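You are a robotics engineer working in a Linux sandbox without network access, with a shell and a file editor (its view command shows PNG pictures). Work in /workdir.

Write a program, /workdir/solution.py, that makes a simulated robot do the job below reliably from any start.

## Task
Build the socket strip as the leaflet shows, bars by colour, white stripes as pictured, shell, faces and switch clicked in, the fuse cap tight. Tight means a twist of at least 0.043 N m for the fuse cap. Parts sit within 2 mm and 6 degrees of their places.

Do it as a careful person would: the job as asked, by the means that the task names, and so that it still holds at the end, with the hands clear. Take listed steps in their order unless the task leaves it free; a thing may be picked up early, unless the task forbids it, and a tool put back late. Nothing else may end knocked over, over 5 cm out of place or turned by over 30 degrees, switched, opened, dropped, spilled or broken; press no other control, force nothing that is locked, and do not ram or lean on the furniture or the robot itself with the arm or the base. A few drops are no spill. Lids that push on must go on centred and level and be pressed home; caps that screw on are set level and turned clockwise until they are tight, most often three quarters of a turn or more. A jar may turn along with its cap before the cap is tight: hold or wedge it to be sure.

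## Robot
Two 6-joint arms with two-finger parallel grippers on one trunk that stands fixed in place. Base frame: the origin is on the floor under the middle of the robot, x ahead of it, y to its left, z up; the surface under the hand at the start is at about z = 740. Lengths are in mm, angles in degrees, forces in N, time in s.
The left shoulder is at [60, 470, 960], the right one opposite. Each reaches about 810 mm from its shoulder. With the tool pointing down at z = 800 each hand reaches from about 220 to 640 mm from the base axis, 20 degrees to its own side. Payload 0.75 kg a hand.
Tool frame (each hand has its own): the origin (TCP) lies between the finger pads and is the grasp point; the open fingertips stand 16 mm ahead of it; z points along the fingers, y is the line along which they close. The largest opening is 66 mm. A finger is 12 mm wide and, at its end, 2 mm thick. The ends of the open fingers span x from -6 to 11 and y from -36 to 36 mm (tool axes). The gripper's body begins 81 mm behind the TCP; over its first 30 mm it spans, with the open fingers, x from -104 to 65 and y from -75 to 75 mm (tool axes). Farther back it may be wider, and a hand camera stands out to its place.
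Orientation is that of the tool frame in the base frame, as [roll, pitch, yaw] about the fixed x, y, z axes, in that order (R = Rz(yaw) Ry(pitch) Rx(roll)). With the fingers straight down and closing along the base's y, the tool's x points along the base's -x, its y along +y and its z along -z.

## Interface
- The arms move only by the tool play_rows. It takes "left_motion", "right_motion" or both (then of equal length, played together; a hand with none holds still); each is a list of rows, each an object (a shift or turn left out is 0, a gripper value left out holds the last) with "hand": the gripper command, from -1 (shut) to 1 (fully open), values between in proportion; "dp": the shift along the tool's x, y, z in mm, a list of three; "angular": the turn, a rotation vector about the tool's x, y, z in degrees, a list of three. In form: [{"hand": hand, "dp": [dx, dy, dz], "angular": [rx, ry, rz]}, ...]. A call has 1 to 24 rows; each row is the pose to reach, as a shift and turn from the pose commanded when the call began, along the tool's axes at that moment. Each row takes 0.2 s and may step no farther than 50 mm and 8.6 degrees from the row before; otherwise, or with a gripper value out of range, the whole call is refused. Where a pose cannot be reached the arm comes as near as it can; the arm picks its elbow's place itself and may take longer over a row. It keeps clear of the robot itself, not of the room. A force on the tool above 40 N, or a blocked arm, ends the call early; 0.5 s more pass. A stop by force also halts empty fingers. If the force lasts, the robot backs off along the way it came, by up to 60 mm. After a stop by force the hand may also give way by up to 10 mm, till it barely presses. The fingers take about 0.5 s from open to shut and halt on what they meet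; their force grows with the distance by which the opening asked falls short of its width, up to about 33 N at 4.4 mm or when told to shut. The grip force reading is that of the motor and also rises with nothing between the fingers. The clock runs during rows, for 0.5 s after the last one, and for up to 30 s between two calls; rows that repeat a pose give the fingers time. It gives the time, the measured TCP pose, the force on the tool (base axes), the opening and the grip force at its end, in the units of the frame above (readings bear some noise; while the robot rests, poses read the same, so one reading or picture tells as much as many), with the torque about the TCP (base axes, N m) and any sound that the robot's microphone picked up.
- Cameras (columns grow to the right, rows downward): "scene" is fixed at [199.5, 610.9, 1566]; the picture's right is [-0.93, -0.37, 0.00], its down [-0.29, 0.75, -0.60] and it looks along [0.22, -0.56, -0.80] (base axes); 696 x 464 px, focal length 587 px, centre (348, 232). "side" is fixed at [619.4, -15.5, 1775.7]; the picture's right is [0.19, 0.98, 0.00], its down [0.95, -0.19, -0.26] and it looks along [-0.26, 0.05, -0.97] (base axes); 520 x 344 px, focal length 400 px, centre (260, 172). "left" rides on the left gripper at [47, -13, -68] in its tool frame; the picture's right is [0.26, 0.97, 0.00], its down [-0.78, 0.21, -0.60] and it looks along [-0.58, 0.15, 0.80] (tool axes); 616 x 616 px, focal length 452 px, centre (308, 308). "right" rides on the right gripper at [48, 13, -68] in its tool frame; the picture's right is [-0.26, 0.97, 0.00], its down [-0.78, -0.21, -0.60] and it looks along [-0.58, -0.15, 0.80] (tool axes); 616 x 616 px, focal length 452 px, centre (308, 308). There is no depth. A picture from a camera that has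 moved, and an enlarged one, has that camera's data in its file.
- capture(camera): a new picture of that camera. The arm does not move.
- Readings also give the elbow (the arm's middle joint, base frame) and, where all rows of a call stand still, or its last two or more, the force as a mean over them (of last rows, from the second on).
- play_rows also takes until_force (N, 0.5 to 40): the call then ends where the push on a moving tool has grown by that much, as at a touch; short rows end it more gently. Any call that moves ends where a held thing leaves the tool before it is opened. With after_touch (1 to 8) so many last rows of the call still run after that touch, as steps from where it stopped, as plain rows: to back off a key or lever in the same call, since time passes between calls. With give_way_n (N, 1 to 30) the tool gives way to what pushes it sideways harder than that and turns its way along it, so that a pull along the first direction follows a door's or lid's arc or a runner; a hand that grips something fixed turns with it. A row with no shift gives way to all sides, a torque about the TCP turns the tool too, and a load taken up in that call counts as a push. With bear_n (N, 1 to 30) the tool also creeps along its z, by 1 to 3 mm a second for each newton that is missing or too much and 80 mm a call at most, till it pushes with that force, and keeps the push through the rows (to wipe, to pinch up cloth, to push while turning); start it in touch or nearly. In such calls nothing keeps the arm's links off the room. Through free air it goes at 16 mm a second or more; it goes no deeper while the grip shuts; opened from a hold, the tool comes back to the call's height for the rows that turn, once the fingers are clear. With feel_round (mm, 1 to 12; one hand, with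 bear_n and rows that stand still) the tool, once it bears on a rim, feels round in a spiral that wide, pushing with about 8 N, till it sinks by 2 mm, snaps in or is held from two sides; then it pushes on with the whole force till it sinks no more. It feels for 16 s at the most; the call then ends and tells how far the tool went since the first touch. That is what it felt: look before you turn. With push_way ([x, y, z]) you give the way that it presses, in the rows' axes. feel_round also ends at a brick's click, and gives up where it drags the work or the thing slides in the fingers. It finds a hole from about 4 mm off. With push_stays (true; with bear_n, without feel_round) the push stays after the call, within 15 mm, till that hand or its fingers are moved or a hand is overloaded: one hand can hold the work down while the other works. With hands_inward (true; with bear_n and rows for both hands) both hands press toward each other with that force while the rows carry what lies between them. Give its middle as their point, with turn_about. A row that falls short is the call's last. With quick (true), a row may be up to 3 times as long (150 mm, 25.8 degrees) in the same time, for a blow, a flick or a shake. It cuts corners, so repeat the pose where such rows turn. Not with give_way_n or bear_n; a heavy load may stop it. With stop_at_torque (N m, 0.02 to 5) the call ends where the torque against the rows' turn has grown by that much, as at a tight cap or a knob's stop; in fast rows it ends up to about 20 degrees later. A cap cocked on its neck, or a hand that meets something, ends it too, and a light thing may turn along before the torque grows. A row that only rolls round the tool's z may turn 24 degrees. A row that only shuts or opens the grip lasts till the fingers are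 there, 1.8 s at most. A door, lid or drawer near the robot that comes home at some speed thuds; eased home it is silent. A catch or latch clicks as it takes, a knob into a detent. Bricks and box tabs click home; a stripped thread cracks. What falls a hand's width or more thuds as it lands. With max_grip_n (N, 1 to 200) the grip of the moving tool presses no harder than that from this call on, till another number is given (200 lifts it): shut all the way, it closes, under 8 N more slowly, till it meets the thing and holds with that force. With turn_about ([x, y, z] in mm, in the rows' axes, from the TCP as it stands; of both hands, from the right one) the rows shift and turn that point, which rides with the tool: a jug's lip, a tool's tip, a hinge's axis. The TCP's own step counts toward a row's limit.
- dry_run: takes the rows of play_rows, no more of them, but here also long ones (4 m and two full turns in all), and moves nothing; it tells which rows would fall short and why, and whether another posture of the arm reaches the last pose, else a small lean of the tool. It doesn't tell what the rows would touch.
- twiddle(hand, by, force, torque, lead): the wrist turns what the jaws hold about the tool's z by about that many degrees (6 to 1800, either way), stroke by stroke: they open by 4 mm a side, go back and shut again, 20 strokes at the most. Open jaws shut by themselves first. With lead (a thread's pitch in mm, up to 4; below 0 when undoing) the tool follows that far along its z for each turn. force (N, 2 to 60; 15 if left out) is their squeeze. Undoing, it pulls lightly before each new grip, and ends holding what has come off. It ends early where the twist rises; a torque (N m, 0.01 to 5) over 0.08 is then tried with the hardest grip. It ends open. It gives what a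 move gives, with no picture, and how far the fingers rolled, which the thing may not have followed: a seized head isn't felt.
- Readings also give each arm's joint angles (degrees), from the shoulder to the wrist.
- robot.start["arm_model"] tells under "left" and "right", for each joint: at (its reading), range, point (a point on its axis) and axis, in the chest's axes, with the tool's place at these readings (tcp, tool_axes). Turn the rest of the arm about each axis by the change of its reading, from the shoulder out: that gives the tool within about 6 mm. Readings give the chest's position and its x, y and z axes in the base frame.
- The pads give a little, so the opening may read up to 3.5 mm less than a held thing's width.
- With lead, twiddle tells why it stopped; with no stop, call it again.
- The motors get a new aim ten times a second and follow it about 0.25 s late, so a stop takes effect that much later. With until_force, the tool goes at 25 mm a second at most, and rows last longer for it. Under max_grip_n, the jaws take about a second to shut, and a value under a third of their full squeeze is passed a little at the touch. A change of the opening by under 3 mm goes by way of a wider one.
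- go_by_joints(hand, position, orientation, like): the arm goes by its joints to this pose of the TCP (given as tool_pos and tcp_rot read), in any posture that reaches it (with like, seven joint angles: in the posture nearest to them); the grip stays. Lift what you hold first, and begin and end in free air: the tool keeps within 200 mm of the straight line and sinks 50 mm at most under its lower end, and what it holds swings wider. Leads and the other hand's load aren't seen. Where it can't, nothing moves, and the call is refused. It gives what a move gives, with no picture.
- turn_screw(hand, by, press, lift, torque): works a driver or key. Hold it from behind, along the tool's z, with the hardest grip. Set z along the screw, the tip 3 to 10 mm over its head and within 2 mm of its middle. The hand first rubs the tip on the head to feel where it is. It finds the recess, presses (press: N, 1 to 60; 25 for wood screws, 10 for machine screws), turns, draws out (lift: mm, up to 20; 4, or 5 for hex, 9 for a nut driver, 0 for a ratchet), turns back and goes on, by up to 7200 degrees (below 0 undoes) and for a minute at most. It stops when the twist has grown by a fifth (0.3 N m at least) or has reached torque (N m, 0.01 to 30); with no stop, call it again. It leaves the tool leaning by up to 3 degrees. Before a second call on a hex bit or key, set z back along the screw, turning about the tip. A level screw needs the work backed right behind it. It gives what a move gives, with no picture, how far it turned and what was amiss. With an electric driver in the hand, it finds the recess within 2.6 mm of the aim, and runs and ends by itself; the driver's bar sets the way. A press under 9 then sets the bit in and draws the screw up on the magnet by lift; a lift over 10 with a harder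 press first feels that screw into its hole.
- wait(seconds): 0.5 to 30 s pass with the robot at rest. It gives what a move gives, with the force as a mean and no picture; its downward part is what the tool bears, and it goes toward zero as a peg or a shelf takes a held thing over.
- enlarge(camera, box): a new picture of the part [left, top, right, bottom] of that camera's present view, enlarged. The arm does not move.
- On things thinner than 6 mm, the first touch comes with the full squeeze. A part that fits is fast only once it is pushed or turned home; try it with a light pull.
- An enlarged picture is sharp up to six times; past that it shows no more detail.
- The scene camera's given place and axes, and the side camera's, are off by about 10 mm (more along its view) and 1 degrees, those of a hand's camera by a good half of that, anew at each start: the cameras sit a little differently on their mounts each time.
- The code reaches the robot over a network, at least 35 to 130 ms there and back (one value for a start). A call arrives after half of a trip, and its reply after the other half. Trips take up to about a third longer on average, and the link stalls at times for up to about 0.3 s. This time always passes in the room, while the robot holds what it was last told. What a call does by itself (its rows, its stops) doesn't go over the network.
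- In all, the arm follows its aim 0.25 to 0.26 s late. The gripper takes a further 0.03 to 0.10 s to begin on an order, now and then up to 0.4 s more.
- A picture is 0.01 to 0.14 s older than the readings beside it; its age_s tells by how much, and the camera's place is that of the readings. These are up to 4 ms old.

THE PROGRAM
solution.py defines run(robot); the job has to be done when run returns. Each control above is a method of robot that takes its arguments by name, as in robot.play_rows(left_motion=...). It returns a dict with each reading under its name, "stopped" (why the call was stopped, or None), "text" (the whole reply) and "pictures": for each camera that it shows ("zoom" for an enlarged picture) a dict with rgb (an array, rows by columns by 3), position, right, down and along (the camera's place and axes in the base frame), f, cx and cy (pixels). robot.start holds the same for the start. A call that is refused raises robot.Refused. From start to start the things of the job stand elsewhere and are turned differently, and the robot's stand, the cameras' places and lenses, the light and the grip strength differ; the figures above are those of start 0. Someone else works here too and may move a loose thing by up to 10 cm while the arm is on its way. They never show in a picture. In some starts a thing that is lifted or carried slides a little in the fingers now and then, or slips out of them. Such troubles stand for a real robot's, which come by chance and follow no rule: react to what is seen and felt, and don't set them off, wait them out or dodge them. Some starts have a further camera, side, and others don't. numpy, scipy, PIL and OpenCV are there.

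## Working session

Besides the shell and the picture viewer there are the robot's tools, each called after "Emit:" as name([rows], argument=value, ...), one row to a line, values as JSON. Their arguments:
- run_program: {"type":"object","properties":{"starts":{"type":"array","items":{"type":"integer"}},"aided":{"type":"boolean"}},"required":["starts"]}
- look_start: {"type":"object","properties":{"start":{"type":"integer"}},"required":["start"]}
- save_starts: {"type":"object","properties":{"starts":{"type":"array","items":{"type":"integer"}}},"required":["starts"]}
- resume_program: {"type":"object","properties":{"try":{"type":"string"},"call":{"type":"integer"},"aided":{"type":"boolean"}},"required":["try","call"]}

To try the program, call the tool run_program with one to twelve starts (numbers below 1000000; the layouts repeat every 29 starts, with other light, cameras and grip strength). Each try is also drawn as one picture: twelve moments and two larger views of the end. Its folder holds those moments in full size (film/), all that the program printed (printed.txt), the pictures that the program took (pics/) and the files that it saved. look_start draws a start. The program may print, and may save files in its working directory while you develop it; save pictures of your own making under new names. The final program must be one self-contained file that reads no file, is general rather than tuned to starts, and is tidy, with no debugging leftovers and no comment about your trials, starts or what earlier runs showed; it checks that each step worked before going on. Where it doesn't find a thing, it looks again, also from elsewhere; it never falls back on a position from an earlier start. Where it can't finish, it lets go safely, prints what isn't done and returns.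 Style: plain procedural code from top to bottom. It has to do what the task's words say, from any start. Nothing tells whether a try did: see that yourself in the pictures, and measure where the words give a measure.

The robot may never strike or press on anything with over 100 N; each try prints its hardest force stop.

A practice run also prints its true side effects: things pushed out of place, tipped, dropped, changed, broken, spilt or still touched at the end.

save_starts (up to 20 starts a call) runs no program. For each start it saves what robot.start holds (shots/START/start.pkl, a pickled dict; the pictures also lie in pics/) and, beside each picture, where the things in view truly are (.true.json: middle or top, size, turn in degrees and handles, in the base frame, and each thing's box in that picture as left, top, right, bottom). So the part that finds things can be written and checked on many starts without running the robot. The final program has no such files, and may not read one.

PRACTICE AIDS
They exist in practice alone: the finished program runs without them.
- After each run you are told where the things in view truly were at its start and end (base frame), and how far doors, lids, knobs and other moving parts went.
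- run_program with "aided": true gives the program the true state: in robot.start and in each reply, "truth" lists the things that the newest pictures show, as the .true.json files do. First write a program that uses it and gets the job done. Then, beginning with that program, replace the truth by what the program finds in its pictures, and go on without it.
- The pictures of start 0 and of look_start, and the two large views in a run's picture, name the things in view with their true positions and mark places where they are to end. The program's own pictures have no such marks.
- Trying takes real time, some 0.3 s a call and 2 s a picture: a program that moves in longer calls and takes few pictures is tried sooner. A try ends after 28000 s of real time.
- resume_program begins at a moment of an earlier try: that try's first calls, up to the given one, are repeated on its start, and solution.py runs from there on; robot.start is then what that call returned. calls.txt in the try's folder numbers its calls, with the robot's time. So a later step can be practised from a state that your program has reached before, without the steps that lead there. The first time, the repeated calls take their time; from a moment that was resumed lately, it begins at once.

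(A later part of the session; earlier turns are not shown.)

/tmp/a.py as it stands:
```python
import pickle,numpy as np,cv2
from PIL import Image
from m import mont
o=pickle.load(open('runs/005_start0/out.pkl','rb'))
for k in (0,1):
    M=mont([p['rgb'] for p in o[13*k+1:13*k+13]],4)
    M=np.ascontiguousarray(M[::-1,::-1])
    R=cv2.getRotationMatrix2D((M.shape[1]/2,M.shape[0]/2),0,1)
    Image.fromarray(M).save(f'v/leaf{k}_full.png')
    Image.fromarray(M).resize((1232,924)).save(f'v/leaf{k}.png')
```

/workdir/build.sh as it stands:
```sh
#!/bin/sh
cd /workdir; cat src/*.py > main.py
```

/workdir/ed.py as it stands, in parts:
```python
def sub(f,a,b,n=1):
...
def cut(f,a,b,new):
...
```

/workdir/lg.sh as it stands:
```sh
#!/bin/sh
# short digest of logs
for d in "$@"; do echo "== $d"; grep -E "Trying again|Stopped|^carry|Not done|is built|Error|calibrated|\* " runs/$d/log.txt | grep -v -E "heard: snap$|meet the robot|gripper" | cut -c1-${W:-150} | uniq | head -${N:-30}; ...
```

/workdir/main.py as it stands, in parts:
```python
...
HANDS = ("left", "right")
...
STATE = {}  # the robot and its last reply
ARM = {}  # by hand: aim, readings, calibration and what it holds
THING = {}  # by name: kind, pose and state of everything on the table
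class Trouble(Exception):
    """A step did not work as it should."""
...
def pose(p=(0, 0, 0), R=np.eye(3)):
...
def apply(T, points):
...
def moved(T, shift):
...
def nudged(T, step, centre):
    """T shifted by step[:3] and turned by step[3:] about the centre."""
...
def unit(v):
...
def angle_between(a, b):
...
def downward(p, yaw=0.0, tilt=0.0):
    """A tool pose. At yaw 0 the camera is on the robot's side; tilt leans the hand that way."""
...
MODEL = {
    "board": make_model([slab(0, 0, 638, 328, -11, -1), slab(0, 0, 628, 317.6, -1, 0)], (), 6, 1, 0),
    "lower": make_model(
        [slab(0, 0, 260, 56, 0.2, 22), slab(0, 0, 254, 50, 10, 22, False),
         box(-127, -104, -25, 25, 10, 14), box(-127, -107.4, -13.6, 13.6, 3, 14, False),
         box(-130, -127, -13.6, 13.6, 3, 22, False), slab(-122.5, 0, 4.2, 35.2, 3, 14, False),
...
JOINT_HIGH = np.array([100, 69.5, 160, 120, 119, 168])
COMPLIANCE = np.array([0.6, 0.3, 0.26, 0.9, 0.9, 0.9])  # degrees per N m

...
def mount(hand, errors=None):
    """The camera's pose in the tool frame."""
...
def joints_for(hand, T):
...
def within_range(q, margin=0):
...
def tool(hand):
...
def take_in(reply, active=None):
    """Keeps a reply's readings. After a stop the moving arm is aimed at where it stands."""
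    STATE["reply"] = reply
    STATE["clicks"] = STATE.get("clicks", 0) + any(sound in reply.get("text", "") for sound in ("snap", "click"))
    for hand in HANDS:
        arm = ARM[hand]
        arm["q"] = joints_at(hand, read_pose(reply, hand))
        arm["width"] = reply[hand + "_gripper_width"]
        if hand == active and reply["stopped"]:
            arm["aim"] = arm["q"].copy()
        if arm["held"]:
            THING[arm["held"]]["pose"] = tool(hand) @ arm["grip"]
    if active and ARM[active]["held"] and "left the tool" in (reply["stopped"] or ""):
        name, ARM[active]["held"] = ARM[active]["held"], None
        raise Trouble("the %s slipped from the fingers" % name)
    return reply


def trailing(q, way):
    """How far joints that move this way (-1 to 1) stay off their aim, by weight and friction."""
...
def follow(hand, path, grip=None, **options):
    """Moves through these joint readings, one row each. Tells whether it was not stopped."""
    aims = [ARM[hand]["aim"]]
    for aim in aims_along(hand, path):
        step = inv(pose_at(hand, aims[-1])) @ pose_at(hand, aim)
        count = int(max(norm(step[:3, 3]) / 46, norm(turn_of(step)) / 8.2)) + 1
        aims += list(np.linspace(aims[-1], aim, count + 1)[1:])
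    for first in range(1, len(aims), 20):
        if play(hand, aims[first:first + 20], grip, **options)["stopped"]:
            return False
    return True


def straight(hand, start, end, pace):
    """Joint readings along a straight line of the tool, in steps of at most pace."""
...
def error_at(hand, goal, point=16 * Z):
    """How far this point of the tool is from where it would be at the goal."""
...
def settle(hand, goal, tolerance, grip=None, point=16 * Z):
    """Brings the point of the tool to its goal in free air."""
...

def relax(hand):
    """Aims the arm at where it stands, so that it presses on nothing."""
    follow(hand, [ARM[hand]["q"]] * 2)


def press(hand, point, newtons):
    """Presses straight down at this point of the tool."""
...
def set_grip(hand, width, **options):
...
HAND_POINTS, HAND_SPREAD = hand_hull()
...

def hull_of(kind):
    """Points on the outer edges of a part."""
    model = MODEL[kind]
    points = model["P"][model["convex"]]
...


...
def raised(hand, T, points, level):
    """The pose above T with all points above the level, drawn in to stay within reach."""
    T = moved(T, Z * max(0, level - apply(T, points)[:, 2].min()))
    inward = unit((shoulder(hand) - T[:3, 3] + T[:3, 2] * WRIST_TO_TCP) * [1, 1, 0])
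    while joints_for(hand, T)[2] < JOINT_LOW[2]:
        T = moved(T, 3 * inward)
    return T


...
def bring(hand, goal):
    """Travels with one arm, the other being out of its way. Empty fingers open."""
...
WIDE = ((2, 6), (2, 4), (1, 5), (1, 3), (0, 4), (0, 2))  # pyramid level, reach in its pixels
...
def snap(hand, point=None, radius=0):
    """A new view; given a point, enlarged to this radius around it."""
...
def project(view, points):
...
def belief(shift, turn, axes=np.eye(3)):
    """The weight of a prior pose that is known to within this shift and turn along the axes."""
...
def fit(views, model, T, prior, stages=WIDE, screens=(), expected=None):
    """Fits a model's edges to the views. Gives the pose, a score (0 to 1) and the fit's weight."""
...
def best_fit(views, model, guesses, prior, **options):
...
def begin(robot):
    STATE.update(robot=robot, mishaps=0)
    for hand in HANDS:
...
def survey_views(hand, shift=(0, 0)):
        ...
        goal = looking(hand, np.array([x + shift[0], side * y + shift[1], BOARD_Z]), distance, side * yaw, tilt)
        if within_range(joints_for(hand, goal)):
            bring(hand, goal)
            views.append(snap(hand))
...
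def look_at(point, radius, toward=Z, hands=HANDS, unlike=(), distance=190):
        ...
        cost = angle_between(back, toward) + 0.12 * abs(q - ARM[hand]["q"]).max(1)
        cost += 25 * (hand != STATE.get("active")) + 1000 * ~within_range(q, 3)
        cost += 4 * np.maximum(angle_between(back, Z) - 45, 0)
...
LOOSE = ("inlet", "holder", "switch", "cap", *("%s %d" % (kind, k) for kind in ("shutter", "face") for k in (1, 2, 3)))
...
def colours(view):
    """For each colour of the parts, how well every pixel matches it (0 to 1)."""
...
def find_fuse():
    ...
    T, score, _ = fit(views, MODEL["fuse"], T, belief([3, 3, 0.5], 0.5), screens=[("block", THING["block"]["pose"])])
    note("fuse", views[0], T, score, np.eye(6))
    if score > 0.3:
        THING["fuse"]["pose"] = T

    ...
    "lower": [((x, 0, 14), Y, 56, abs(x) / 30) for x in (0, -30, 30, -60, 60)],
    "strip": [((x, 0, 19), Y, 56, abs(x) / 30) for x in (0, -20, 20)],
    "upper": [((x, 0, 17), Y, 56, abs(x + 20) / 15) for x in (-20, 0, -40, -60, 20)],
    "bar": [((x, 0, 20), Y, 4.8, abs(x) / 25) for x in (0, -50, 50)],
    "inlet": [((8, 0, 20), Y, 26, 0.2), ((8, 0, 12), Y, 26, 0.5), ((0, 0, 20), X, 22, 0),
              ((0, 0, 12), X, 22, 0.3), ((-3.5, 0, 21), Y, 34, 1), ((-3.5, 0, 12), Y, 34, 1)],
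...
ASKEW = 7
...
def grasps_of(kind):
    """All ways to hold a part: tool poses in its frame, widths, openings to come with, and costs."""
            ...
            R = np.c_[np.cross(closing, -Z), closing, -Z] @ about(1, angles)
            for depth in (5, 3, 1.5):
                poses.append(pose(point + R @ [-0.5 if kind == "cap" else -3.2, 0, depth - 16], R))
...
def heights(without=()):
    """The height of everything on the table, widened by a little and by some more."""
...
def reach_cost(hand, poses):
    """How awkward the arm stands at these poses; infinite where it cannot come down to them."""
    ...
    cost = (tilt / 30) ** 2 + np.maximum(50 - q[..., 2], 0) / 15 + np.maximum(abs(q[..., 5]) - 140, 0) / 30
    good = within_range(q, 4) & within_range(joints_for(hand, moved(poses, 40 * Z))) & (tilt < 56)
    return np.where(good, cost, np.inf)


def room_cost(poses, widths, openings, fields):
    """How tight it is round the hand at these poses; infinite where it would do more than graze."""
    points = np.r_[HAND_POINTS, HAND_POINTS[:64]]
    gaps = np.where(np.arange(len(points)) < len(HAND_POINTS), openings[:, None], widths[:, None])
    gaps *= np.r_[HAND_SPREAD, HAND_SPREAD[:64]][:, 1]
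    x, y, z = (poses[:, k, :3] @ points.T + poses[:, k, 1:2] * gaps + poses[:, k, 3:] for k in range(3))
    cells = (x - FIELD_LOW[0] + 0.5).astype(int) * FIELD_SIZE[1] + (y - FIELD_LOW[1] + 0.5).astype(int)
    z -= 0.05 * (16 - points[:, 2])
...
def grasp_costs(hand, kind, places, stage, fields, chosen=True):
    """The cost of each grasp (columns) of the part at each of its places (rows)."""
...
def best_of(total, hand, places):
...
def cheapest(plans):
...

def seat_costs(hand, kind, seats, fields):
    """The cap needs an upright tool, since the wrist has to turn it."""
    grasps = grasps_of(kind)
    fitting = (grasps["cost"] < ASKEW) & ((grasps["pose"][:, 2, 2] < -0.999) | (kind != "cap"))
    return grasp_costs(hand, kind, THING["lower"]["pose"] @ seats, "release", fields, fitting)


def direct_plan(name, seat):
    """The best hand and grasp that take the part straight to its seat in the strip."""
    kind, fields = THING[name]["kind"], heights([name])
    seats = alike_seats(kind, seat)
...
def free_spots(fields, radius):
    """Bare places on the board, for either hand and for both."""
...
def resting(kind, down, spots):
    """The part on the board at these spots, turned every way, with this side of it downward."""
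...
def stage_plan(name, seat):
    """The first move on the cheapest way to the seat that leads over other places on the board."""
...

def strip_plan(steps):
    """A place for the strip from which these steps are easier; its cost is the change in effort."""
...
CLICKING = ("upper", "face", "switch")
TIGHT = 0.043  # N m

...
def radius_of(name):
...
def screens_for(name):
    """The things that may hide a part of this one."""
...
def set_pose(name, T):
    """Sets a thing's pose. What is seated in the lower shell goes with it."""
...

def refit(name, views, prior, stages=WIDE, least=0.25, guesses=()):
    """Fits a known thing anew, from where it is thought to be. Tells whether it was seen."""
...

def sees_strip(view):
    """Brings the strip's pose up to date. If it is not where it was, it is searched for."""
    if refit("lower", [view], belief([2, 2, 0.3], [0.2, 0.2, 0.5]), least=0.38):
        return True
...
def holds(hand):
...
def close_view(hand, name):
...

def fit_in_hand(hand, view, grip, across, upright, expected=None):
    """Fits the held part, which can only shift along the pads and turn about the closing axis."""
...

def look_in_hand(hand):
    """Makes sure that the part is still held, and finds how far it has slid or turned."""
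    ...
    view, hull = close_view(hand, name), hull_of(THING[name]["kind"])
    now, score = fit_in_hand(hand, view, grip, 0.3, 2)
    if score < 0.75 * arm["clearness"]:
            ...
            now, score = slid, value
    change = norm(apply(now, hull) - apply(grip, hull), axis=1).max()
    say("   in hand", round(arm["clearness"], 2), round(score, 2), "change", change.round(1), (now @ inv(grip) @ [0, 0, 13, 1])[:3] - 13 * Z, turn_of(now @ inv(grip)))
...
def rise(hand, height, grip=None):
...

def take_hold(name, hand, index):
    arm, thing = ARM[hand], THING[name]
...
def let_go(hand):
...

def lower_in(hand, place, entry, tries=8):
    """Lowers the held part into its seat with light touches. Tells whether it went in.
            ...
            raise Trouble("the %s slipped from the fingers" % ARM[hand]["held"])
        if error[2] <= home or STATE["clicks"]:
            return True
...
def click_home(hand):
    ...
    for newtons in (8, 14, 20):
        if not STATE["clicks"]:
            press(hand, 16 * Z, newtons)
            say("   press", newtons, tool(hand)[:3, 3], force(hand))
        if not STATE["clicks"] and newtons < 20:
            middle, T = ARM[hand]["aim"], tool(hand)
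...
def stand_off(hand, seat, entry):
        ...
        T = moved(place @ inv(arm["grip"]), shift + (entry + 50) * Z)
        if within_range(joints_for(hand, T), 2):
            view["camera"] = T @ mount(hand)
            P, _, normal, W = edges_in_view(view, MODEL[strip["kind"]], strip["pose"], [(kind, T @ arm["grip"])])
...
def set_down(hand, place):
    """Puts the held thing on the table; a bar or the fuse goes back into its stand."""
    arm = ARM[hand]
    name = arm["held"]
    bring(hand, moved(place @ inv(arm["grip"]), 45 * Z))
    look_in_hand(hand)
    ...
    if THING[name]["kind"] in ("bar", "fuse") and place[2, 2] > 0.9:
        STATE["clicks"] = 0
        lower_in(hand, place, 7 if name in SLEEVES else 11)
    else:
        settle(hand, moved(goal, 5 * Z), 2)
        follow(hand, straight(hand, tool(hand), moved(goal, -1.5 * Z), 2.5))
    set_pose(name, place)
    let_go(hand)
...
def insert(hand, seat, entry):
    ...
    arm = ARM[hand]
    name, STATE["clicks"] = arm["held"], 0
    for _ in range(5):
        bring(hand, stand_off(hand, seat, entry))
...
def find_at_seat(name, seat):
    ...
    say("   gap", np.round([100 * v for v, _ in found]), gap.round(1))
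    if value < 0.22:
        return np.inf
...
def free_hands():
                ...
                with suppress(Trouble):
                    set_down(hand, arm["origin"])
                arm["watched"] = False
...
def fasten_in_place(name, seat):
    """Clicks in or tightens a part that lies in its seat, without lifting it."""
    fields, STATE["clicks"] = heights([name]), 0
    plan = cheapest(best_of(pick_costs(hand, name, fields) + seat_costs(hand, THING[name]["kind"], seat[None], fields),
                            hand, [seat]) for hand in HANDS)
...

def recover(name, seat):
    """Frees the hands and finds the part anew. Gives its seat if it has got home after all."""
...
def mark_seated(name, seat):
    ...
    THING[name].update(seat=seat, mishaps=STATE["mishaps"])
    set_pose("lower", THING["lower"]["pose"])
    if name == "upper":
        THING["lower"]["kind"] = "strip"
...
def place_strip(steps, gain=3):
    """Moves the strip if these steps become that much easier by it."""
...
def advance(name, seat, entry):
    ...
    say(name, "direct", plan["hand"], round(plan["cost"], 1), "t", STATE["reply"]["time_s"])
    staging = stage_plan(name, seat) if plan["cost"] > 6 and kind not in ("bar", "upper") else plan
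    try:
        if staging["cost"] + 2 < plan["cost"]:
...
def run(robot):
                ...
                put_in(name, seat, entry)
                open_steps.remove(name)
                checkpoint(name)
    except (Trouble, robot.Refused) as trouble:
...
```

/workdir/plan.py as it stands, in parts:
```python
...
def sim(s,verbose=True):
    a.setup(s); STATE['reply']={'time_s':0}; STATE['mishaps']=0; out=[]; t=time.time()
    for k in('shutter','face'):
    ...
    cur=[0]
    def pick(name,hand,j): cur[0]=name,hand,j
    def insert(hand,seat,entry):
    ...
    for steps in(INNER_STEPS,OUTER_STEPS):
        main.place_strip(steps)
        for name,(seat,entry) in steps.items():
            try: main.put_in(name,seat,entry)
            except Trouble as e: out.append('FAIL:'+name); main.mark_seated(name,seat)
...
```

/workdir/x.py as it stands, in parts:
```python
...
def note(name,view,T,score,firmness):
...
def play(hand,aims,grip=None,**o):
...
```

View /workdir/v/a.png

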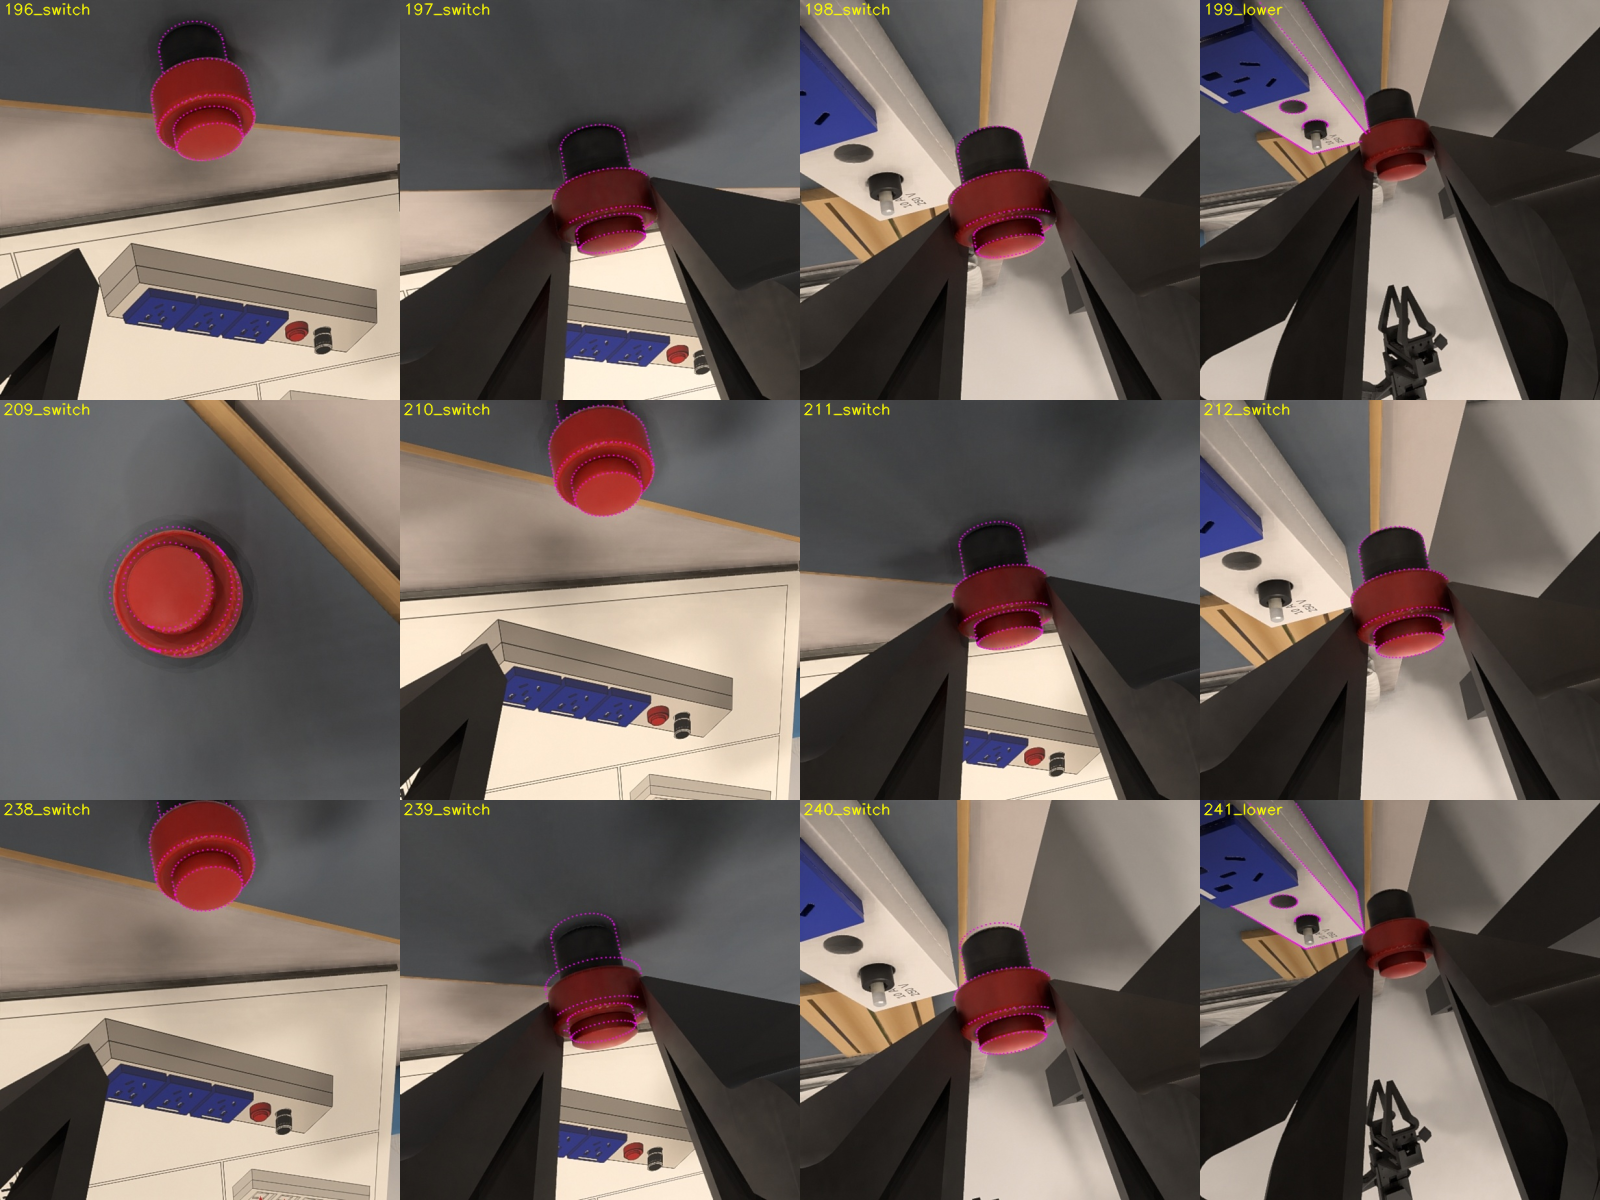

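```bash
cd /workdir; cat ed.py; cp -r src src_034; cat > e1.py <<'E'
from ed import *
# --- arms: body, out of reach, sounds
sub(A,'''    STATE["reply"] = reply
    STATE["clicks"] = STATE.get("clicks", 0) + any(sound in reply.get("text", "") for sound in ("snap", "click"))
''','''    STATE["reply"], text = reply, reply.get("text", "")
    STATE["clicks"] += text.count("snap") + text.count("click") - text.count("pop")
''')
sub(A,'''        if hand == active and reply["stopped"]:
            arm["aim"] = arm["q"].copy()
''','''        if hand == active and reply["stopped"]:
            arm["aim"] = arm["q"].copy()
        elif hand == active and "out of reach" in text:
            arm["aim"] = arm["q"] - trailing(arm["q"], np.zeros(6))
''')
sub(A,'''"""Keeps a reply's readings. After a stop the moving arm is aimed at where it stands."""''',
'''"""Keeps a reply's readings, and counts the catches heard to close less those heard to open.

    After a stop the moving arm is aimed at where it stands.
    """''')
sub(A,'''        if play(hand, aims[first:first + 20], grip, **options)["stopped"]:
            return False''','''        reply = play(hand, aims[first:first + 20], grip, **options)
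        if reply["stopped"] or "robot's body" in reply["text"]:
            return False''')
sub(A,'''def relax(hand):''','''def sink(hand, goal):
    """Lowers the tool in short stages, so that it cannot press hard. Tells whether nothing held it up."""
    while True:
        height = error_at(hand, goal)[2]
        stage = moved(goal, max(height - 8, 0) * Z)
        if not follow(hand, straight(hand, tool(hand), stage, 2.5)) or error_at(hand, stage)[2] > 4:
            return False
        if height <= 8:
            return True


def relax(hand):''')
sub(A,'''def hull_of(kind):''','''def body_gap(poses):
    """How far the hand stays from the robot's trunk at these poses."""
    points = apply(poses, HAND_POINTS[~HAND_SPREAD.any(1)])
    return np.maximum(points[..., 0] - TRUNK_FRONT, points[..., 2] - TRUNK_TOP).min(-1)


def hull_of(kind):''')
sub(A,'''COMPLIANCE =''','''TRUNK_FRONT, TRUNK_TOP = 170.0, 885.0
COMPLIANCE =''')
sub(A,'''    T = moved(T, Z * max(0, level - apply(T, points)[:, 2].min()))
''','''    T = moved(T, Z * max(0, level - apply(T, points)[:, 2].min()))
    while body_gap(T) < 10:
        T = moved(T, 5 * Z)
''')
sub(S,'STATE.update(robot=robot, mishaps=0)','STATE.update(robot=robot, mishaps=0, clicks=0)')
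sub(S,'''1000 * ~within_range(q, 3)''','''1000 * (~within_range(q, 3) | (body_gap(poses) < 15))''')
sub(S,'''        if within_range(joints_for(hand, goal)):
            bring''','''        if within_range(joints_for(hand, goal)) and body_gap(goal) > 10:
            bring''')
# --- planning
sub(P,'''    good = within_range(q, 4) & within_range(joints_for(hand, moved(poses, 40 * Z))) & (tilt < 56)
    return np.where(good, cost, np.inf)
''','''    good = within_range(q, 4) & within_range(joints_for(hand, moved(poses, 40 * Z))) & (tilt < 56)
    gap = body_gap(poses[good])
    cost[good] += np.where(gap > 12, np.maximum(35 - gap, 0) / 10, np.inf)
    return np.where(good, cost + (slant(hand, poses) / 25) ** 2, np.inf)


def slant(hand, poses):
    """How much flatter than from an upright tool the camera looks; depth is then hard to judge."""
    along = mount(hand)[:3, 2]
    return np.maximum(angle_between(poses[..., :3, :3] @ along, -Z) - angle_between(along, Z), 0)
''')
cut(P,'def seat_costs','def direct_plan','''def seat_costs(hand, kind, seats, fields):
    """A seat is hit best with an upright tool. The cap needs one, since the wrist has to turn it."""
    grasps = grasps_of(kind)
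    tilt = angle_between(grasps["pose"][:, :3, 2], -Z)
    fitting = (grasps["cost"] < ASKEW) & ((tilt < 1) | (kind != "cap"))
    cost = grasp_costs(hand, kind, THING["lower"]["pose"] @ seats, "release", fields, fitting)
    return cost + np.float32((tilt / 18) ** 2 + (slant(hand, grasps["pose"]) / 10) ** 2)


''')
sub(P,'''"strip": [((x, 0, 19), Y''','''"strip": [((x, 0, 34), Y''')
sub(P,'''    "bar": [((x, 0, 20), Y, 4.8, abs(x) / 25) for x in (0, -50, 50)],
''','''    "bar": [((x, 0, 20), Y, 4.8, abs(x) / 25) for x in (0, -50, 50)] + [((0, 0, 18), X, 9.8, 5)],
''')
sub(P,'for depth in (5, 3, 1.5):','for depth in (5, 3, 1.5) + (-1.5,) * (kind in ("bar", "fuse")):')
sub(P,'''def strip_plan(steps):''','''def spare_place(hand):
    """Where to put down what the hand holds: upright on a bare spot, else where it came from."""
    arm = ARM[hand]
    if arm["held"] not in LOOSE:
        return arm["origin"]
    kind, fields = THING[arm["held"]]["kind"], heights([arm["held"]])
    places = resting(kind, -Z, free_spots(fields, radius_of(arm["held"])))
    chosen = np.arange(len(grasps_of(kind)["cost"])) == arm["grasp"]
    cost = grasp_costs(hand, kind, places, "opening", fields, chosen).min(1)
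    return places[cost.argmin()] if np.isfinite(cost.min()) else arm["origin"]


def widest_opening(name, goal, width, least):
    """The widest opening with which the fingers can come down round the part as freely."""
    openings = np.minimum(least + np.arange(0, 13, 4), 66)
    cost = room_cost(np.array([goal] * 4), np.full(4, width), openings, heights([name]))
    return openings[(cost - 0.1 * np.arange(4)).argmin()]


def strip_plan(steps):''')
# --- finding
sub(F,'''    note("fuse", views[0], T, score, np.eye(6))
    if score > 0.3:
''','''    u, v = np.array([project(view, apply(T, 32 * Z)) for view in views]).astype(int).clip(0, len(views[0]["free"]) - 1).T
    white = np.mean([colours(view)["white"][row, column] for view, row, column in zip(views, v, u)])
    note("fuse", views[0], T, score, np.eye(6))
    say("fuse in block", round(score, 2), round(white, 2))
    if score + 0.2 * white > 0.26:
''')
# --- handling
cut(H,'def fit_in_hand','def look_in_hand','''def fit_in_hand(hand, view, grip, doubt, usual, changes):
    """Fits the held part, which can only shift along the pads and turn about the closing axis.

    If it shows less clearly than usual, these changes (sideways, up, turn) are tried as well.
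    """
    T, model = view["tool"], MODEL[THING[ARM[hand]["held"]]["kind"]]
    level = unit(np.cross(T[:3, 1], Z))
    axes = np.c_[level, T[:3, 1], np.cross(level, T[:3, 1])]
    prior = belief([doubt[0], 0.4, doubt[1]], [0.7, 3, 0.7], axes)
    U, score, _ = fit([view], model, T @ grip, prior, WIDE[:5])
    if score < 0.75 * usual:
        steps = [np.r_[axes @ [side, 0, up * np.sign(axes[2, 2])], turn * T[:3, 1]] for side, up, turn in changes]
        guesses = [nudged(T @ grip, step, apply(T, 13 * Z)) for step in steps]
        other, value, _ = best_fit([view], model, guesses, prior, stages=WIDE[:5])
        if value > 1.2 * score + 0.03:
            U, score = other, value
    return inv(T) @ U, score


''')
cut(H,'    now, score = fit_in_hand(hand, view, grip, 0.3, 2)','    change = norm','''    changes = [(0, up, turn) for up in (2, 0, -3, -6) for turn in range(-18, 19, 6)]
    now, score = fit_in_hand(hand, view, grip, (0.3, 2), arm["clearness"], changes)
''')
cut(H,'def take_hold','def pick','''def sight_part(hand, name):
    """Fits the part under the hand anew, and tells how clearly it shows."""
    view, T = close_view(hand, name), THING[name]["pose"]
    prior = belief([3, 3, 0.4 + slant(hand, view["tool"]) / 30], [1, 1, 4])
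    score = refit(name, [view], prior, 0.2, [moved(T, 4 * way) for way in (X, -X, Y, -Y)])
    if not score:
        raise Trouble("the %s is not where it was" % name)
    return score


def take_hold(name, hand, index):
    arm, thing = ARM[hand], THING[name]
    grasp, width, opening, release, cost = (grasps_of(thing["kind"])[key][index]
                                            for key in ("pose", "width", "opening", "release", "cost"))
    opening = widest_opening(name, thing["pose"] @ grasp, width, opening)
    bring(hand, moved(thing["pose"] @ grasp, 38 * Z))
    for _ in range(5):
        clearness = sight_part(hand, name)
        goal = thing["pose"] @ grasp
        depth = apply(thing["pose"], hull_of(thing["kind"]))[:, 2].max() - apply(goal, 16 * Z)[2]
        settle(hand, moved(goal, (depth + 7) * Z), 1.5, opening)
        if sink(hand, goal) and error_at(hand, goal)[2] > 1.3:
            follow(hand, straight(hand, tool(hand), moved(goal, -1.2 * Z), 2.5))
        error = error_at(hand, goal) @ goal[:3, :3]
        say("   at grasp", error, round(opening - width))
        if abs(error[0]) < 2.5 and abs(error[1]) < 3 and -1.3 < error[2] < 3:
            break
        rise(hand, max(depth + 10, 38) - error_at(hand, goal)[2])
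    else:
        raise Trouble("the fingers do not get round the %s" % name)
    set_grip(hand, 0)
    say("   closed", arm["width"], width, error_at(hand, goal))
    miss = error_at(hand, goal) @ goal[:3, :3] * [1, 0, 1]
    arm.update(held=name, grasp=index, grip=moved(inv(grasp), -miss), release=release, origin=thing["pose"],
               watched=cost < ASKEW, held_width=width - 1 if cost < ASKEW else min(arm["width"], width))
    if not holds(hand):
        arm["release"] = max(opening, arm["width"] + 4)
        let_go(hand)
        raise Trouble("the fingers did not close on the %s" % name)
    if arm["watched"]:
        view, doubt = close_view(hand, name), 0.2 + slant(hand, goal) / 30
        changes = [(side, up * doubt, 0) for side in (-6, -3, 0, 3, 6) for up in (-2, 0, 2)]
        arm["grip"], arm["clearness"] = fit_in_hand(hand, view, arm["grip"], (2, doubt), clearness, changes)
        note(name, view, view["tool"] @ arm["grip"], arm["clearness"], np.eye(6))


''')
cut(H,'def refit','def sees_strip','''def refit(name, views, prior, least, guesses=()):
    """Fits a known thing anew, from where it is thought to be. Gives the score, or 0 if it was not seen."""
    thing = THING[name]
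    T, score, firmness = best_fit(views, MODEL[thing["kind"]], [thing["pose"], *guesses], prior,
                                  screens=screens_for(name), expected=thing["pose"])
    note(name, views[0], T, score, firmness)
    if score <= least:
        return 0
    set_pose(name, T)
    return score


''')
sub(H,'least=0.38):','0.38):')
sub(H,'if error[2] <= home or STATE["clicks"]:','if error[2] <= home or (kind in CLICKING and STATE["clicks"] > 0):')
sub(H,'''        if not STATE["clicks"]:
            press''','''        if STATE["clicks"] < 1:
            press''')
sub(H,'if not STATE["clicks"] and newtons < 20:','if STATE["clicks"] < 1 and newtons < 20:')
sub(H,'''        STATE["clicks"] = 0
        lower_in''','''        lower_in''')
sub(H,'''    name, STATE["clicks"] = arm["held"], 0
''','''    name = arm["held"]
''')
sub(H,'''    fields, STATE["clicks"] = heights([name]), 0
''','''    fields = heights([name])
''')
sub(H,'''        if within_range(joints_for(hand, T), 2):
''','''        if within_range(joints_for(hand, T), 2) and body_gap(T) > 12:
''')
sub(H,'''        follow(hand, straight(hand, tool(hand), moved(goal, -1.5 * Z), 2.5))
''','''        sink(hand, moved(goal, -1.5 * Z))
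''')
sub(H,'settle(hand, moved(goal, 5 * Z), 2)','settle(hand, moved(goal, 6 * Z), 2)')
sub(H,'set_down(hand, arm["origin"])','set_down(hand, spare_place(hand))')
sub(H,'    if value < 0.22:','    if value < LEAST_AT_SEAT.get(kind, 0.28):')
sub(H,'TIGHT = 0.043','LEAST_AT_SEAT = {"bar": 0.5, "shutter": 0.48, "inlet": 0.35, "holder": 0.33}\nTIGHT = 0.043')
sub(H,'''def recover(name, seat):''','''def press_on(spot):
    """Presses this spot of the strip down with shut fingers."""
    yaw, tilt = (a.ravel() for a in np.meshgrid(np.arange(0, 360, 15), np.arange(-30, 16, 7.5)))
    poses = downward(spot, yaw, tilt) @ pose([-3.2, 0, -16])
    above = THING["lower"]["pose"] @ moved(poses, 5 * Z)
    room = room_cost(above, 0 * tilt, 0 * tilt, heights())
    plan = cheapest(best_of((reach_cost(hand, above) + room)[:, None], hand, poses) for hand in HANDS)
    hand = plan["hand"]
    if np.isfinite(plan["cost"]):
        bring(hand, moved(THING["lower"]["pose"] @ plan["place"], 50 * Z))
        if sees_strip(snap(hand)):
            goal = THING["lower"]["pose"] @ plan["place"]
            settle(hand, moved(goal, 6 * Z), 1.5, 0)
            sink(hand, moved(goal, -Z))
            press(hand, 16 * Z, 14)
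            relax(hand)
            rise(hand, 50)


def close_catches():
    """If a catch was heard to open, presses the shell, the faces and the switch until it closes."""
    spots = [np.array([-34, 0, 40])] + [apply(thing["seat"], MODEL[thing["kind"]]["high"] * Z) for thing in THING.values()
                                        if thing["kind"] in CLICKING and thing.get("seat") is not None]
    for spot in spots * 2:
        if STATE["clicks"] < 0 and THING["lower"]["kind"] == "strip":
            say("press on", spot)
            with suppress(Trouble):
                press_on(spot)
    STATE["clicks"] = 0


def recover(name, seat):''')
# --- job
sub(J,'''    set_pose("lower", THING["lower"]["pose"])
''','''    STATE["clicks"] -= THING[name]["kind"] in CLICKING
    set_pose("lower", THING["lower"]["pose"])
''')
sub(J,'''    staging = stage_plan(name, seat) if plan["cost"] > 6 and kind not in ("bar", "upper") else plan
''','''    bearable = {"upper": np.inf, "bar": np.inf, "fuse": 40}.get(kind, 4)
    staging = stage_plan(name, seat) if plan["cost"] > bearable else plan
''')
sub(J,'''            place_strip(steps)
            for name''','''            place_strip(steps)
            close_catches()
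            for name''')
sub(J,'''                open_steps.remove(name)
''','''                close_catches()
                open_steps.remove(name)
''')
E
python e1.py && ./build.sh && printf 'import sys; sys.path.insert(0,"/workdir")\nfrom x import *\n' > solution.py && sed -i "s/STATE\['mishaps'\]=0; out/STATE['mishaps']=0; STATE['clicks']=0; out/" plan.py && export OPENBLAS_NUM_THREADS=1 && (timeout 560 python plan.py 0 1 2 3 4 5 6 7 8 9 10 11 12 13 14 > o1.txt 2>&1 & timeout 560 python plan.py 15 16 17 18 19 20 21 22 23 24 25 26 27 28 > o2.txt 2>&1; wait; cat o1.txt o2.txt)
```

```text
def sub(f,a,b,n=1):
    s=open(f).read(); assert a in s,(f,a); open(f,'w').write(s.replace(a,b,n))
def cut(f,a,b,new):
    s=open(f).read(); i=s.index(a); j=s.index(b,i) if b else len(s); open(f,'w').write(s[:i]+new+s[j:])
G,M,A,V,S,F,P,H,J=('/workdir/src/'+n+'.py' for n in('10_geometry','20_models','30_arms','40_vision','50_survey','60_finding','70_planning','80_handling','90_job'))
0 <low l -7 t0> <low l -7 t0> <shu r 0 t0> <fac r 1 t0> <fac r 2 t0> fuL3 <swi r 3 t0> <cap r 0 t0> 28
1 <low l -6 t0> <low l -10 t0> <shu r 5 t0> <fac r 2 t0> <fac r 5 t0> fuL3 <swi r 6 t0> <cap r 7 t15> 29
2 <low l -7 t0> <inl l 4 t0> <hol r 2 t0> <low l -13 t0> fuL3 swR4 <cap r 0 t0> 21
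3 <low l -5 t0> faR3 <fac r 2 t0> <swi r 0 t0> <cap r 0 t0> 20
4 <low l -7 t0> <hol l 3 t0> <low l -5 t0> <shu r 9 t0> <shu r 4 t0> <shu l 3 t0> <fac r 2 t0> <fac r 4 t0> <fac r 2 t0> <cap r 8 t31> 47
5 <low l -7 t0> <low l -9 t0> <shu l 7 t0> fuL3 <swi r 3 t0> <cap r 0 t0> 20
6 <low l -7 t0> <inl l 9 t90> <inl l 7 t0> <low l -13 t0> shR7 fuL3 <swi r 5 t0> <cap r 0 t0> 35
7 brL3 grL3 blL4 <hol r 6 t0> <low l -17 t0> <shu r 13 t39> fuL3 swR3 <cap r 0 t0> 17
8 <low l -4 t0> inL3 <hol r 2 t0> <low l -26 t0> <shu r 29 t0> 9
9 <low l -8 t0> <shu r 4 t0> <swi r 33 t90> <swi r 8 t9> 43
10 <low l -28 t0> <low l -19 t0> <shu r 6 t0> <fac r 3 t0> 8
11 <low l -7 t0> <inl l 3 t0> <low l -6 t0> <shu l 6 t0> <fac r 4 t0> <fac r 4 t0> 12
12 <low l -7 t0> <low l -10 t0> <shu r 31 t90> <shu r 7 t19> <fac r 3 t0> fuL3 swR4 <cap r 0 t0> 21
13 <low l -7 t0> hoL3 <low l -8 t0> <shu r 0 t0> <shu r 12 t19> <fac r 1 t0> faR3 fuL3 <swi l 6 t0> <cap r 0 t0> 31
14 <low l -6 t0> grL3 blL5 <low l -24 t0> <fac r 1 t0> <fac r 1 t0> 5
15 <low l -11 t0> <hol r 4 t0> <low l -21 t0> <shu r 4 t0> <shu l 6 t0> 22
16 brL3 grL3 blL4 <inl l 13 t90> <inl l 8 t0> <low l -15 t0> shL3 <cap r 8 t31> 40
17 <low l -11 t0> <hol r 2 t0> <low l -22 t0> 9
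18 <low l -6 t0> hoL3 <low l -9 t0> <shu r 5 t0> fuL3 <cap r 0 t0> 14
19 <hol l 9 t64> <hol l 3 t0> <low l -5 t0> <shu r 3 t0> <shu r 0 t0> <fac r 1 t0> <fac r 1 t0> <fac r 1 t0> swL3 <cap r 0 t0> 48
20 brR9 grL10 blL12 <hol r 5 t0> upR3 <low r -39 t0> 10
21 <low l -6 t0> <low l -12 t0> <shu r 4 t0> <fac r 2 t0> fuR3 <cap r 8 t31> 27
22 <low l -16 t0> <hol l 4 t0> <low l -13 t0> fuR3 <cap r 0 t0> 15
23 <low l -7 t0> <inl l 3 t0> <low l -9 t0> <shu r 3 t0> 9
24 <low l -16 t0> <inl l 3 t0> <low l -19 t0> <shu r 7 t0> <fac r 4 t0> <cap r 0 t0> 15
25 <low l -10 t0> inL3 <hol r 5 t0> <low l -21 t0> <shu r 16 t39> <fac r 2 t0> 15
26 <low l -5 t0> <hol r 5 t0> <shu r 2 t0> <fac r 0 t0> <fac r 1 t0> <fac r 0 t0> fuL3 <swi r 0 t0> <cap r 0 t0> 31
27 <low l -12 t0> <low l -19 t0> <cap r 31 t90> <cap r 9 t90> <cap r 7 t15> 54
28 <low l -16 t0> <inl l 6 t0> <low l -21 t0> shR4 8
```

```bash
cd /workdir; python -m pyflakes main.py 2>&1 | grep -v "say\|note\|checkpoint\|force" | head
```

```text
python3.13: No module named pyflakes
```

Emit:
run_program(starts=[64,65])

```text
start 64: the program ran to its end; ended at 1629 s after 929 calls; force stops 0; side effects: none; picture: runs/036_start64/film.png
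truly, at the start (base frame, mm): lower shell middle [509.0, 70.0, 762.0], turned -90.0 degrees; brown contact bar middle [359.0, 287.0, 764.0], turned -90.0 degrees; green contact bar middle [394.0, 287.0, 764.0], turned -90.0 degrees; blue contact bar middle [429.0, 287.0, 764.0], turned -90.0 degrees; power inlet middle [284.0, 247.0, 756.0], turned 94.0 degrees; fuse holder middle [546.0, 369.0, 773.0], turned 12.0 degrees; ceramic fuse middle [357.0, -100.0, 769.0], turned -90.0 degrees; safety shutter middle [310.0, -132.0, 754.0], turned 54.0 degrees; safety shutter middle [430.0, -286.0, 746.0], turned 114.0 degrees; safety shutter middle [360.0, -354.0, 746.0], turned -120.0 degrees; upper shell middle [414.0, 70.0, 762.0], turned -90.0 degrees; switch button middle [613.0, -6.0, 763.0], turned -25.0 degrees; fuse cap middle [288.0, -180.0, 747.0], turned 15.0 degrees; socket face middle [490.0, -121.0, 758.0], turned -163.0 degrees; socket face middle [549.0, -323.0, 750.0], turned -40.0 degrees; socket face middle [584.0, -152.0, 758.0], turned -90.0 degrees
truly, at the end (base frame, mm): lower shell middle [397.0, 44.0, 762.0], turned -76.0 degrees; brown contact bar middle [395.0, -2.0, 765.0], turned -76.0 degrees; green contact bar middle [408.0, 1.0, 765.0], turned -76.0 degrees; blue contact bar middle [422.0, 4.0, 765.0], turned -76.0 degrees; power inlet middle [368.0, 160.0, 766.0], turned -75.0 degrees; fuse holder middle [377.0, 124.0, 776.0], turned -169.0 degrees; ceramic fuse middle [377.0, 124.0, 793.0], turned 166.0 degrees; safety shutter middle [408.0, 1.0, 788.0], turned -76.0 degrees; safety shutter middle [421.0, -47.0, 788.0], turned 104.0 degrees; upper shell middle [397.0, 44.0, 780.0], turned -76.0 degrees; switch button middle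 [384.0, 95.0, 792.0], turned 68.0 degrees; fuse cap middle [377.0, 124.0, 807.0], turned 126.0 degrees; socket face middle [396.0, 49.0, 793.0], turned -76.0 degrees; socket face middle [420.0, -48.0, 793.0], turned -76.0 degrees; socket face middle [408.0, 1.0, 793.0], turned -76.0 degrees; card tray front wall middle [354.0, -508.0, 741.0], turned to -0.0 degrees (shut 90.0, open 0.0)
truly, parts that move: card tray front wall turns from 90 (shut) to 0 (open) degrees: -0 at the start, -0 to -0 on the way, -0 at the end
The socket strip is built.

start 65: the program ran to its end; ended at 1565 s after 861 calls; force stops 0; side effects: none; picture: runs/036_start65/film.png
truly, at the start (base frame, mm): lower shell middle [509.0, 70.0, 762.0], turned -90.0 degrees; brown contact bar middle [359.0, 287.0, 764.0], turned -90.0 degrees; green contact bar middle [394.0, 287.0, 764.0], turned -90.0 degrees; blue contact bar middle [429.0, 287.0, 764.0], turned -90.0 degrees; power inlet middle [518.0, 242.0, 763.0], turned 26.0 degrees; fuse holder middle [637.0, -12.0, 773.0], turned 6.0 degrees; ceramic fuse middle [357.0, -100.0, 769.0], turned -90.0 degrees; safety shutter middle [563.0, -264.0, 745.0], turned 2.0 degrees; safety shutter middle [288.0, -244.0, 746.0], turned 129.0 degrees; safety shutter middle [352.0, -313.0, 748.0], turned -149.0 degrees; upper shell middle [414.0, 70.0, 762.0], turned -90.0 degrees; switch button middle [292.0, -165.0, 752.0], turned -108.0 degrees; fuse cap middle [386.0, -233.0, 758.0], turned -172.0 degrees; socket face middle [499.0, -110.0, 758.0], turned -90.0 degrees; socket face middle [485.0, -188.0, 758.0], turned 11.0 degrees; socket face middle [584.0, -152.0, 758.0], turned -90.0 degrees
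truly, at the end (base frame, mm): lower shell middle [390.0, 35.0, 762.0], turned -77.0 degrees; brown contact bar middle [387.0, -12.0, 765.0], turned 103.0 degrees; green contact bar middle [400.0, -9.0, 765.0], turned 103.0 degrees; blue contact bar middle [414.0, -6.0, 765.0], turned 103.0 degrees; power inlet middle [364.0, 151.0, 766.0], turned -77.0 degrees; fuse holder middle [372.0, 115.0, 776.0], turned -171.0 degrees; ceramic fuse middle [372.0, 115.0, 793.0], turned -58.0 degrees; safety shutter middle [388.0, 40.0, 788.0], turned -77.0 degrees; safety shutter middle [400.0, -8.0, 788.0], turned 103.0 degrees; safety shutter middle [411.0, -57.0, 788.0], turned -77.0 degrees; upper shell middle [390.0, 35.0, 780.0], turned -77.0 degrees; switch button middle [378.0, 86.0, 792.0], turned -169.0 degrees; fuse cap middle [372.0, 115.0, 807.0], turned -34.0 degrees; socket face middle [400.0, -9.0, 793.0], turned -77.0 degrees; socket face middle [411.0, -58.0, 793.0], turned -77.0 degrees; socket face middle [389.0, 40.0, 793.0], turned -77.0 degrees
truly, parts that move: card tray left wall top turns from 90 (shut) to 0 (open) degrees: 0 at the start, 0 to 0 on the way, 0 at the end; card tray left inner wall turns from 90 (shut) to 0 (open) degrees: 0 at the start, 0 to 0 on the way, 0 at the end; card tray left outer wall turns from 90 (shut) to 0 (open) degrees: -0 at the start, -0 to -0 on the way, -0 at the end
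The socket strip is built.
```

```bash
cd /workdir; ./lg.sh 036_start64 036_start65; grep -h "fuse in block\|press on" runs/036*/log.txt; awk '/shutter 1 direct/{f=1} f{print} /dump shutter 1/{exit}' runs/036_start64/log.txt | cut -c1-130; cat > pk.py <<'E'
import sys,re
for r in sys.argv[1:]:
    n=g=0; o=[]
    for l in open(f'runs/{r}/log.txt'):
        n+=' peck ' in l; g+='at grasp' in l; g-=' closed ' in l
        if l.startswith('dump') and 'survey' not in l: o.append(l.split()[1][:2]+str(n)+('+%d'%g if g else '')); n=g=0
    print(r,' '.join(o))
E
python pk.py 036_start64 036_start65
```

```text
== 036_start64
calibrated [16, 13] 34
carry lower left -6.6 [510. 190. 751.] -89.0 tilt 0.0
carry inlet left 11.5 [352.7 148.3 766.7] 13.0 tilt 90.0
carry inlet left 7.6 [350. 160. 751.] -30.0 tilt 0.0
Trying again: the inlet is not where it was
carry inlet left 9.0 [352.6 160.6 754.2] 120.0 tilt 13.0
carry lower left -11.8 [400.  55. 751.] -74.0 tilt 0.0
Trying again: the shutter 3 is not home
carry switch left 5.8 [470.  90. 751.] -90.0 tilt 0.0
carry cap right 0.0 [350.   0. 751.] 0.0 tilt 0.0
The socket strip is built.
== 036_start65
calibrated [16, 14] 35
carry holder right 6.8 [350. -10. 751.] 45.0 tilt 0.0
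carry lower left -15.6 [390.  40. 751.] -76.0 tilt 0.0
carry shutter 1 right 13.8 [337.1  -7.1 756. ] -135.0 tilt 39.0
      * heard: pop
carry cap right 0.0 [340. -10. 751.] 30.0 tilt 0.0
The socket strip is built.
fuse in block 0.29 0.83
fuse in block 0.33 1.0
press on [-34   0  40]
press on [-5.  0. 49.]
press on [45.  0. 49.]
press on [95.  0. 49.]
shutter 1 direct left 6.2 t 842.0
  [88] sight_part shutter 1 0.46 [-0.9  0.4 -0.2] [0.9 0.6 1.3] sd [0.2 0.1 0.4]
   at grasp [-0.3 -0.3 -1.1] 31
   closed 3.6 5.0 [-0.5  0.2  1.5]
  [89] pick shutter 1 0.43 [ 0.7  0.7 -0.3] [0.1 0.1 0.1] sd [1. 1. 1.]
   in hand 0.43 0.35 change 1.0 [ 0.4  0.  -0.7] [-0.  1.  0.]
  [90] insert shutter 1 0.35 [ 0.  -0.4  0.8] [-1.1 -0.3 -0.1] sd [1. 1. 1.]
  [91] sees_strip lower 0.53 [ 0.3 -0.2 -0.3] [-0.  -0.1 -0.1] sd [0.1 0.1 0.3]
   peck [0. 0. 0.] [-0.6 -0.2  0.4] [ 0.  -0.1  1.4]
  [92] sees_strip lower 0.45 [-0.  -0.3 -0.5] [-0.  -0.1 -0. ] sd [0.2 0.1 0.4]
  [93] sees_strip lower 0.61 [ 0.1  0.  -0.3] [-0.1  0.2  0.1] sd [0.1 0.1 0.2]
  [94] <genexpr> shutter 1 0.84 [0.3 0.4 0.2] [ 0.6 -1.8  0.1] sd [1. 1. 1.]
  [95] <genexpr> shutter 1 0.84 [0.3 0.4 0.2] [ 0.6 -1.8  0.1] sd [1. 1. 1.]
   gap [84. 70. 66. 64. 82. 76. 73. 76.] 0.5
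dump shutter 1 t 890.5
036_start64 br3 gr2 bl2 in1 ho1 up1 sh1 sh2 sh4 fa3 fa3 fa13 fu1+2 sw2+2 ca1
036_start65 br24 gr9 bl1 in1 ho4+4 up5 sh1 sh1 sh1 fa1+1 fa2 fa1 fu1 sw1 ca1
```

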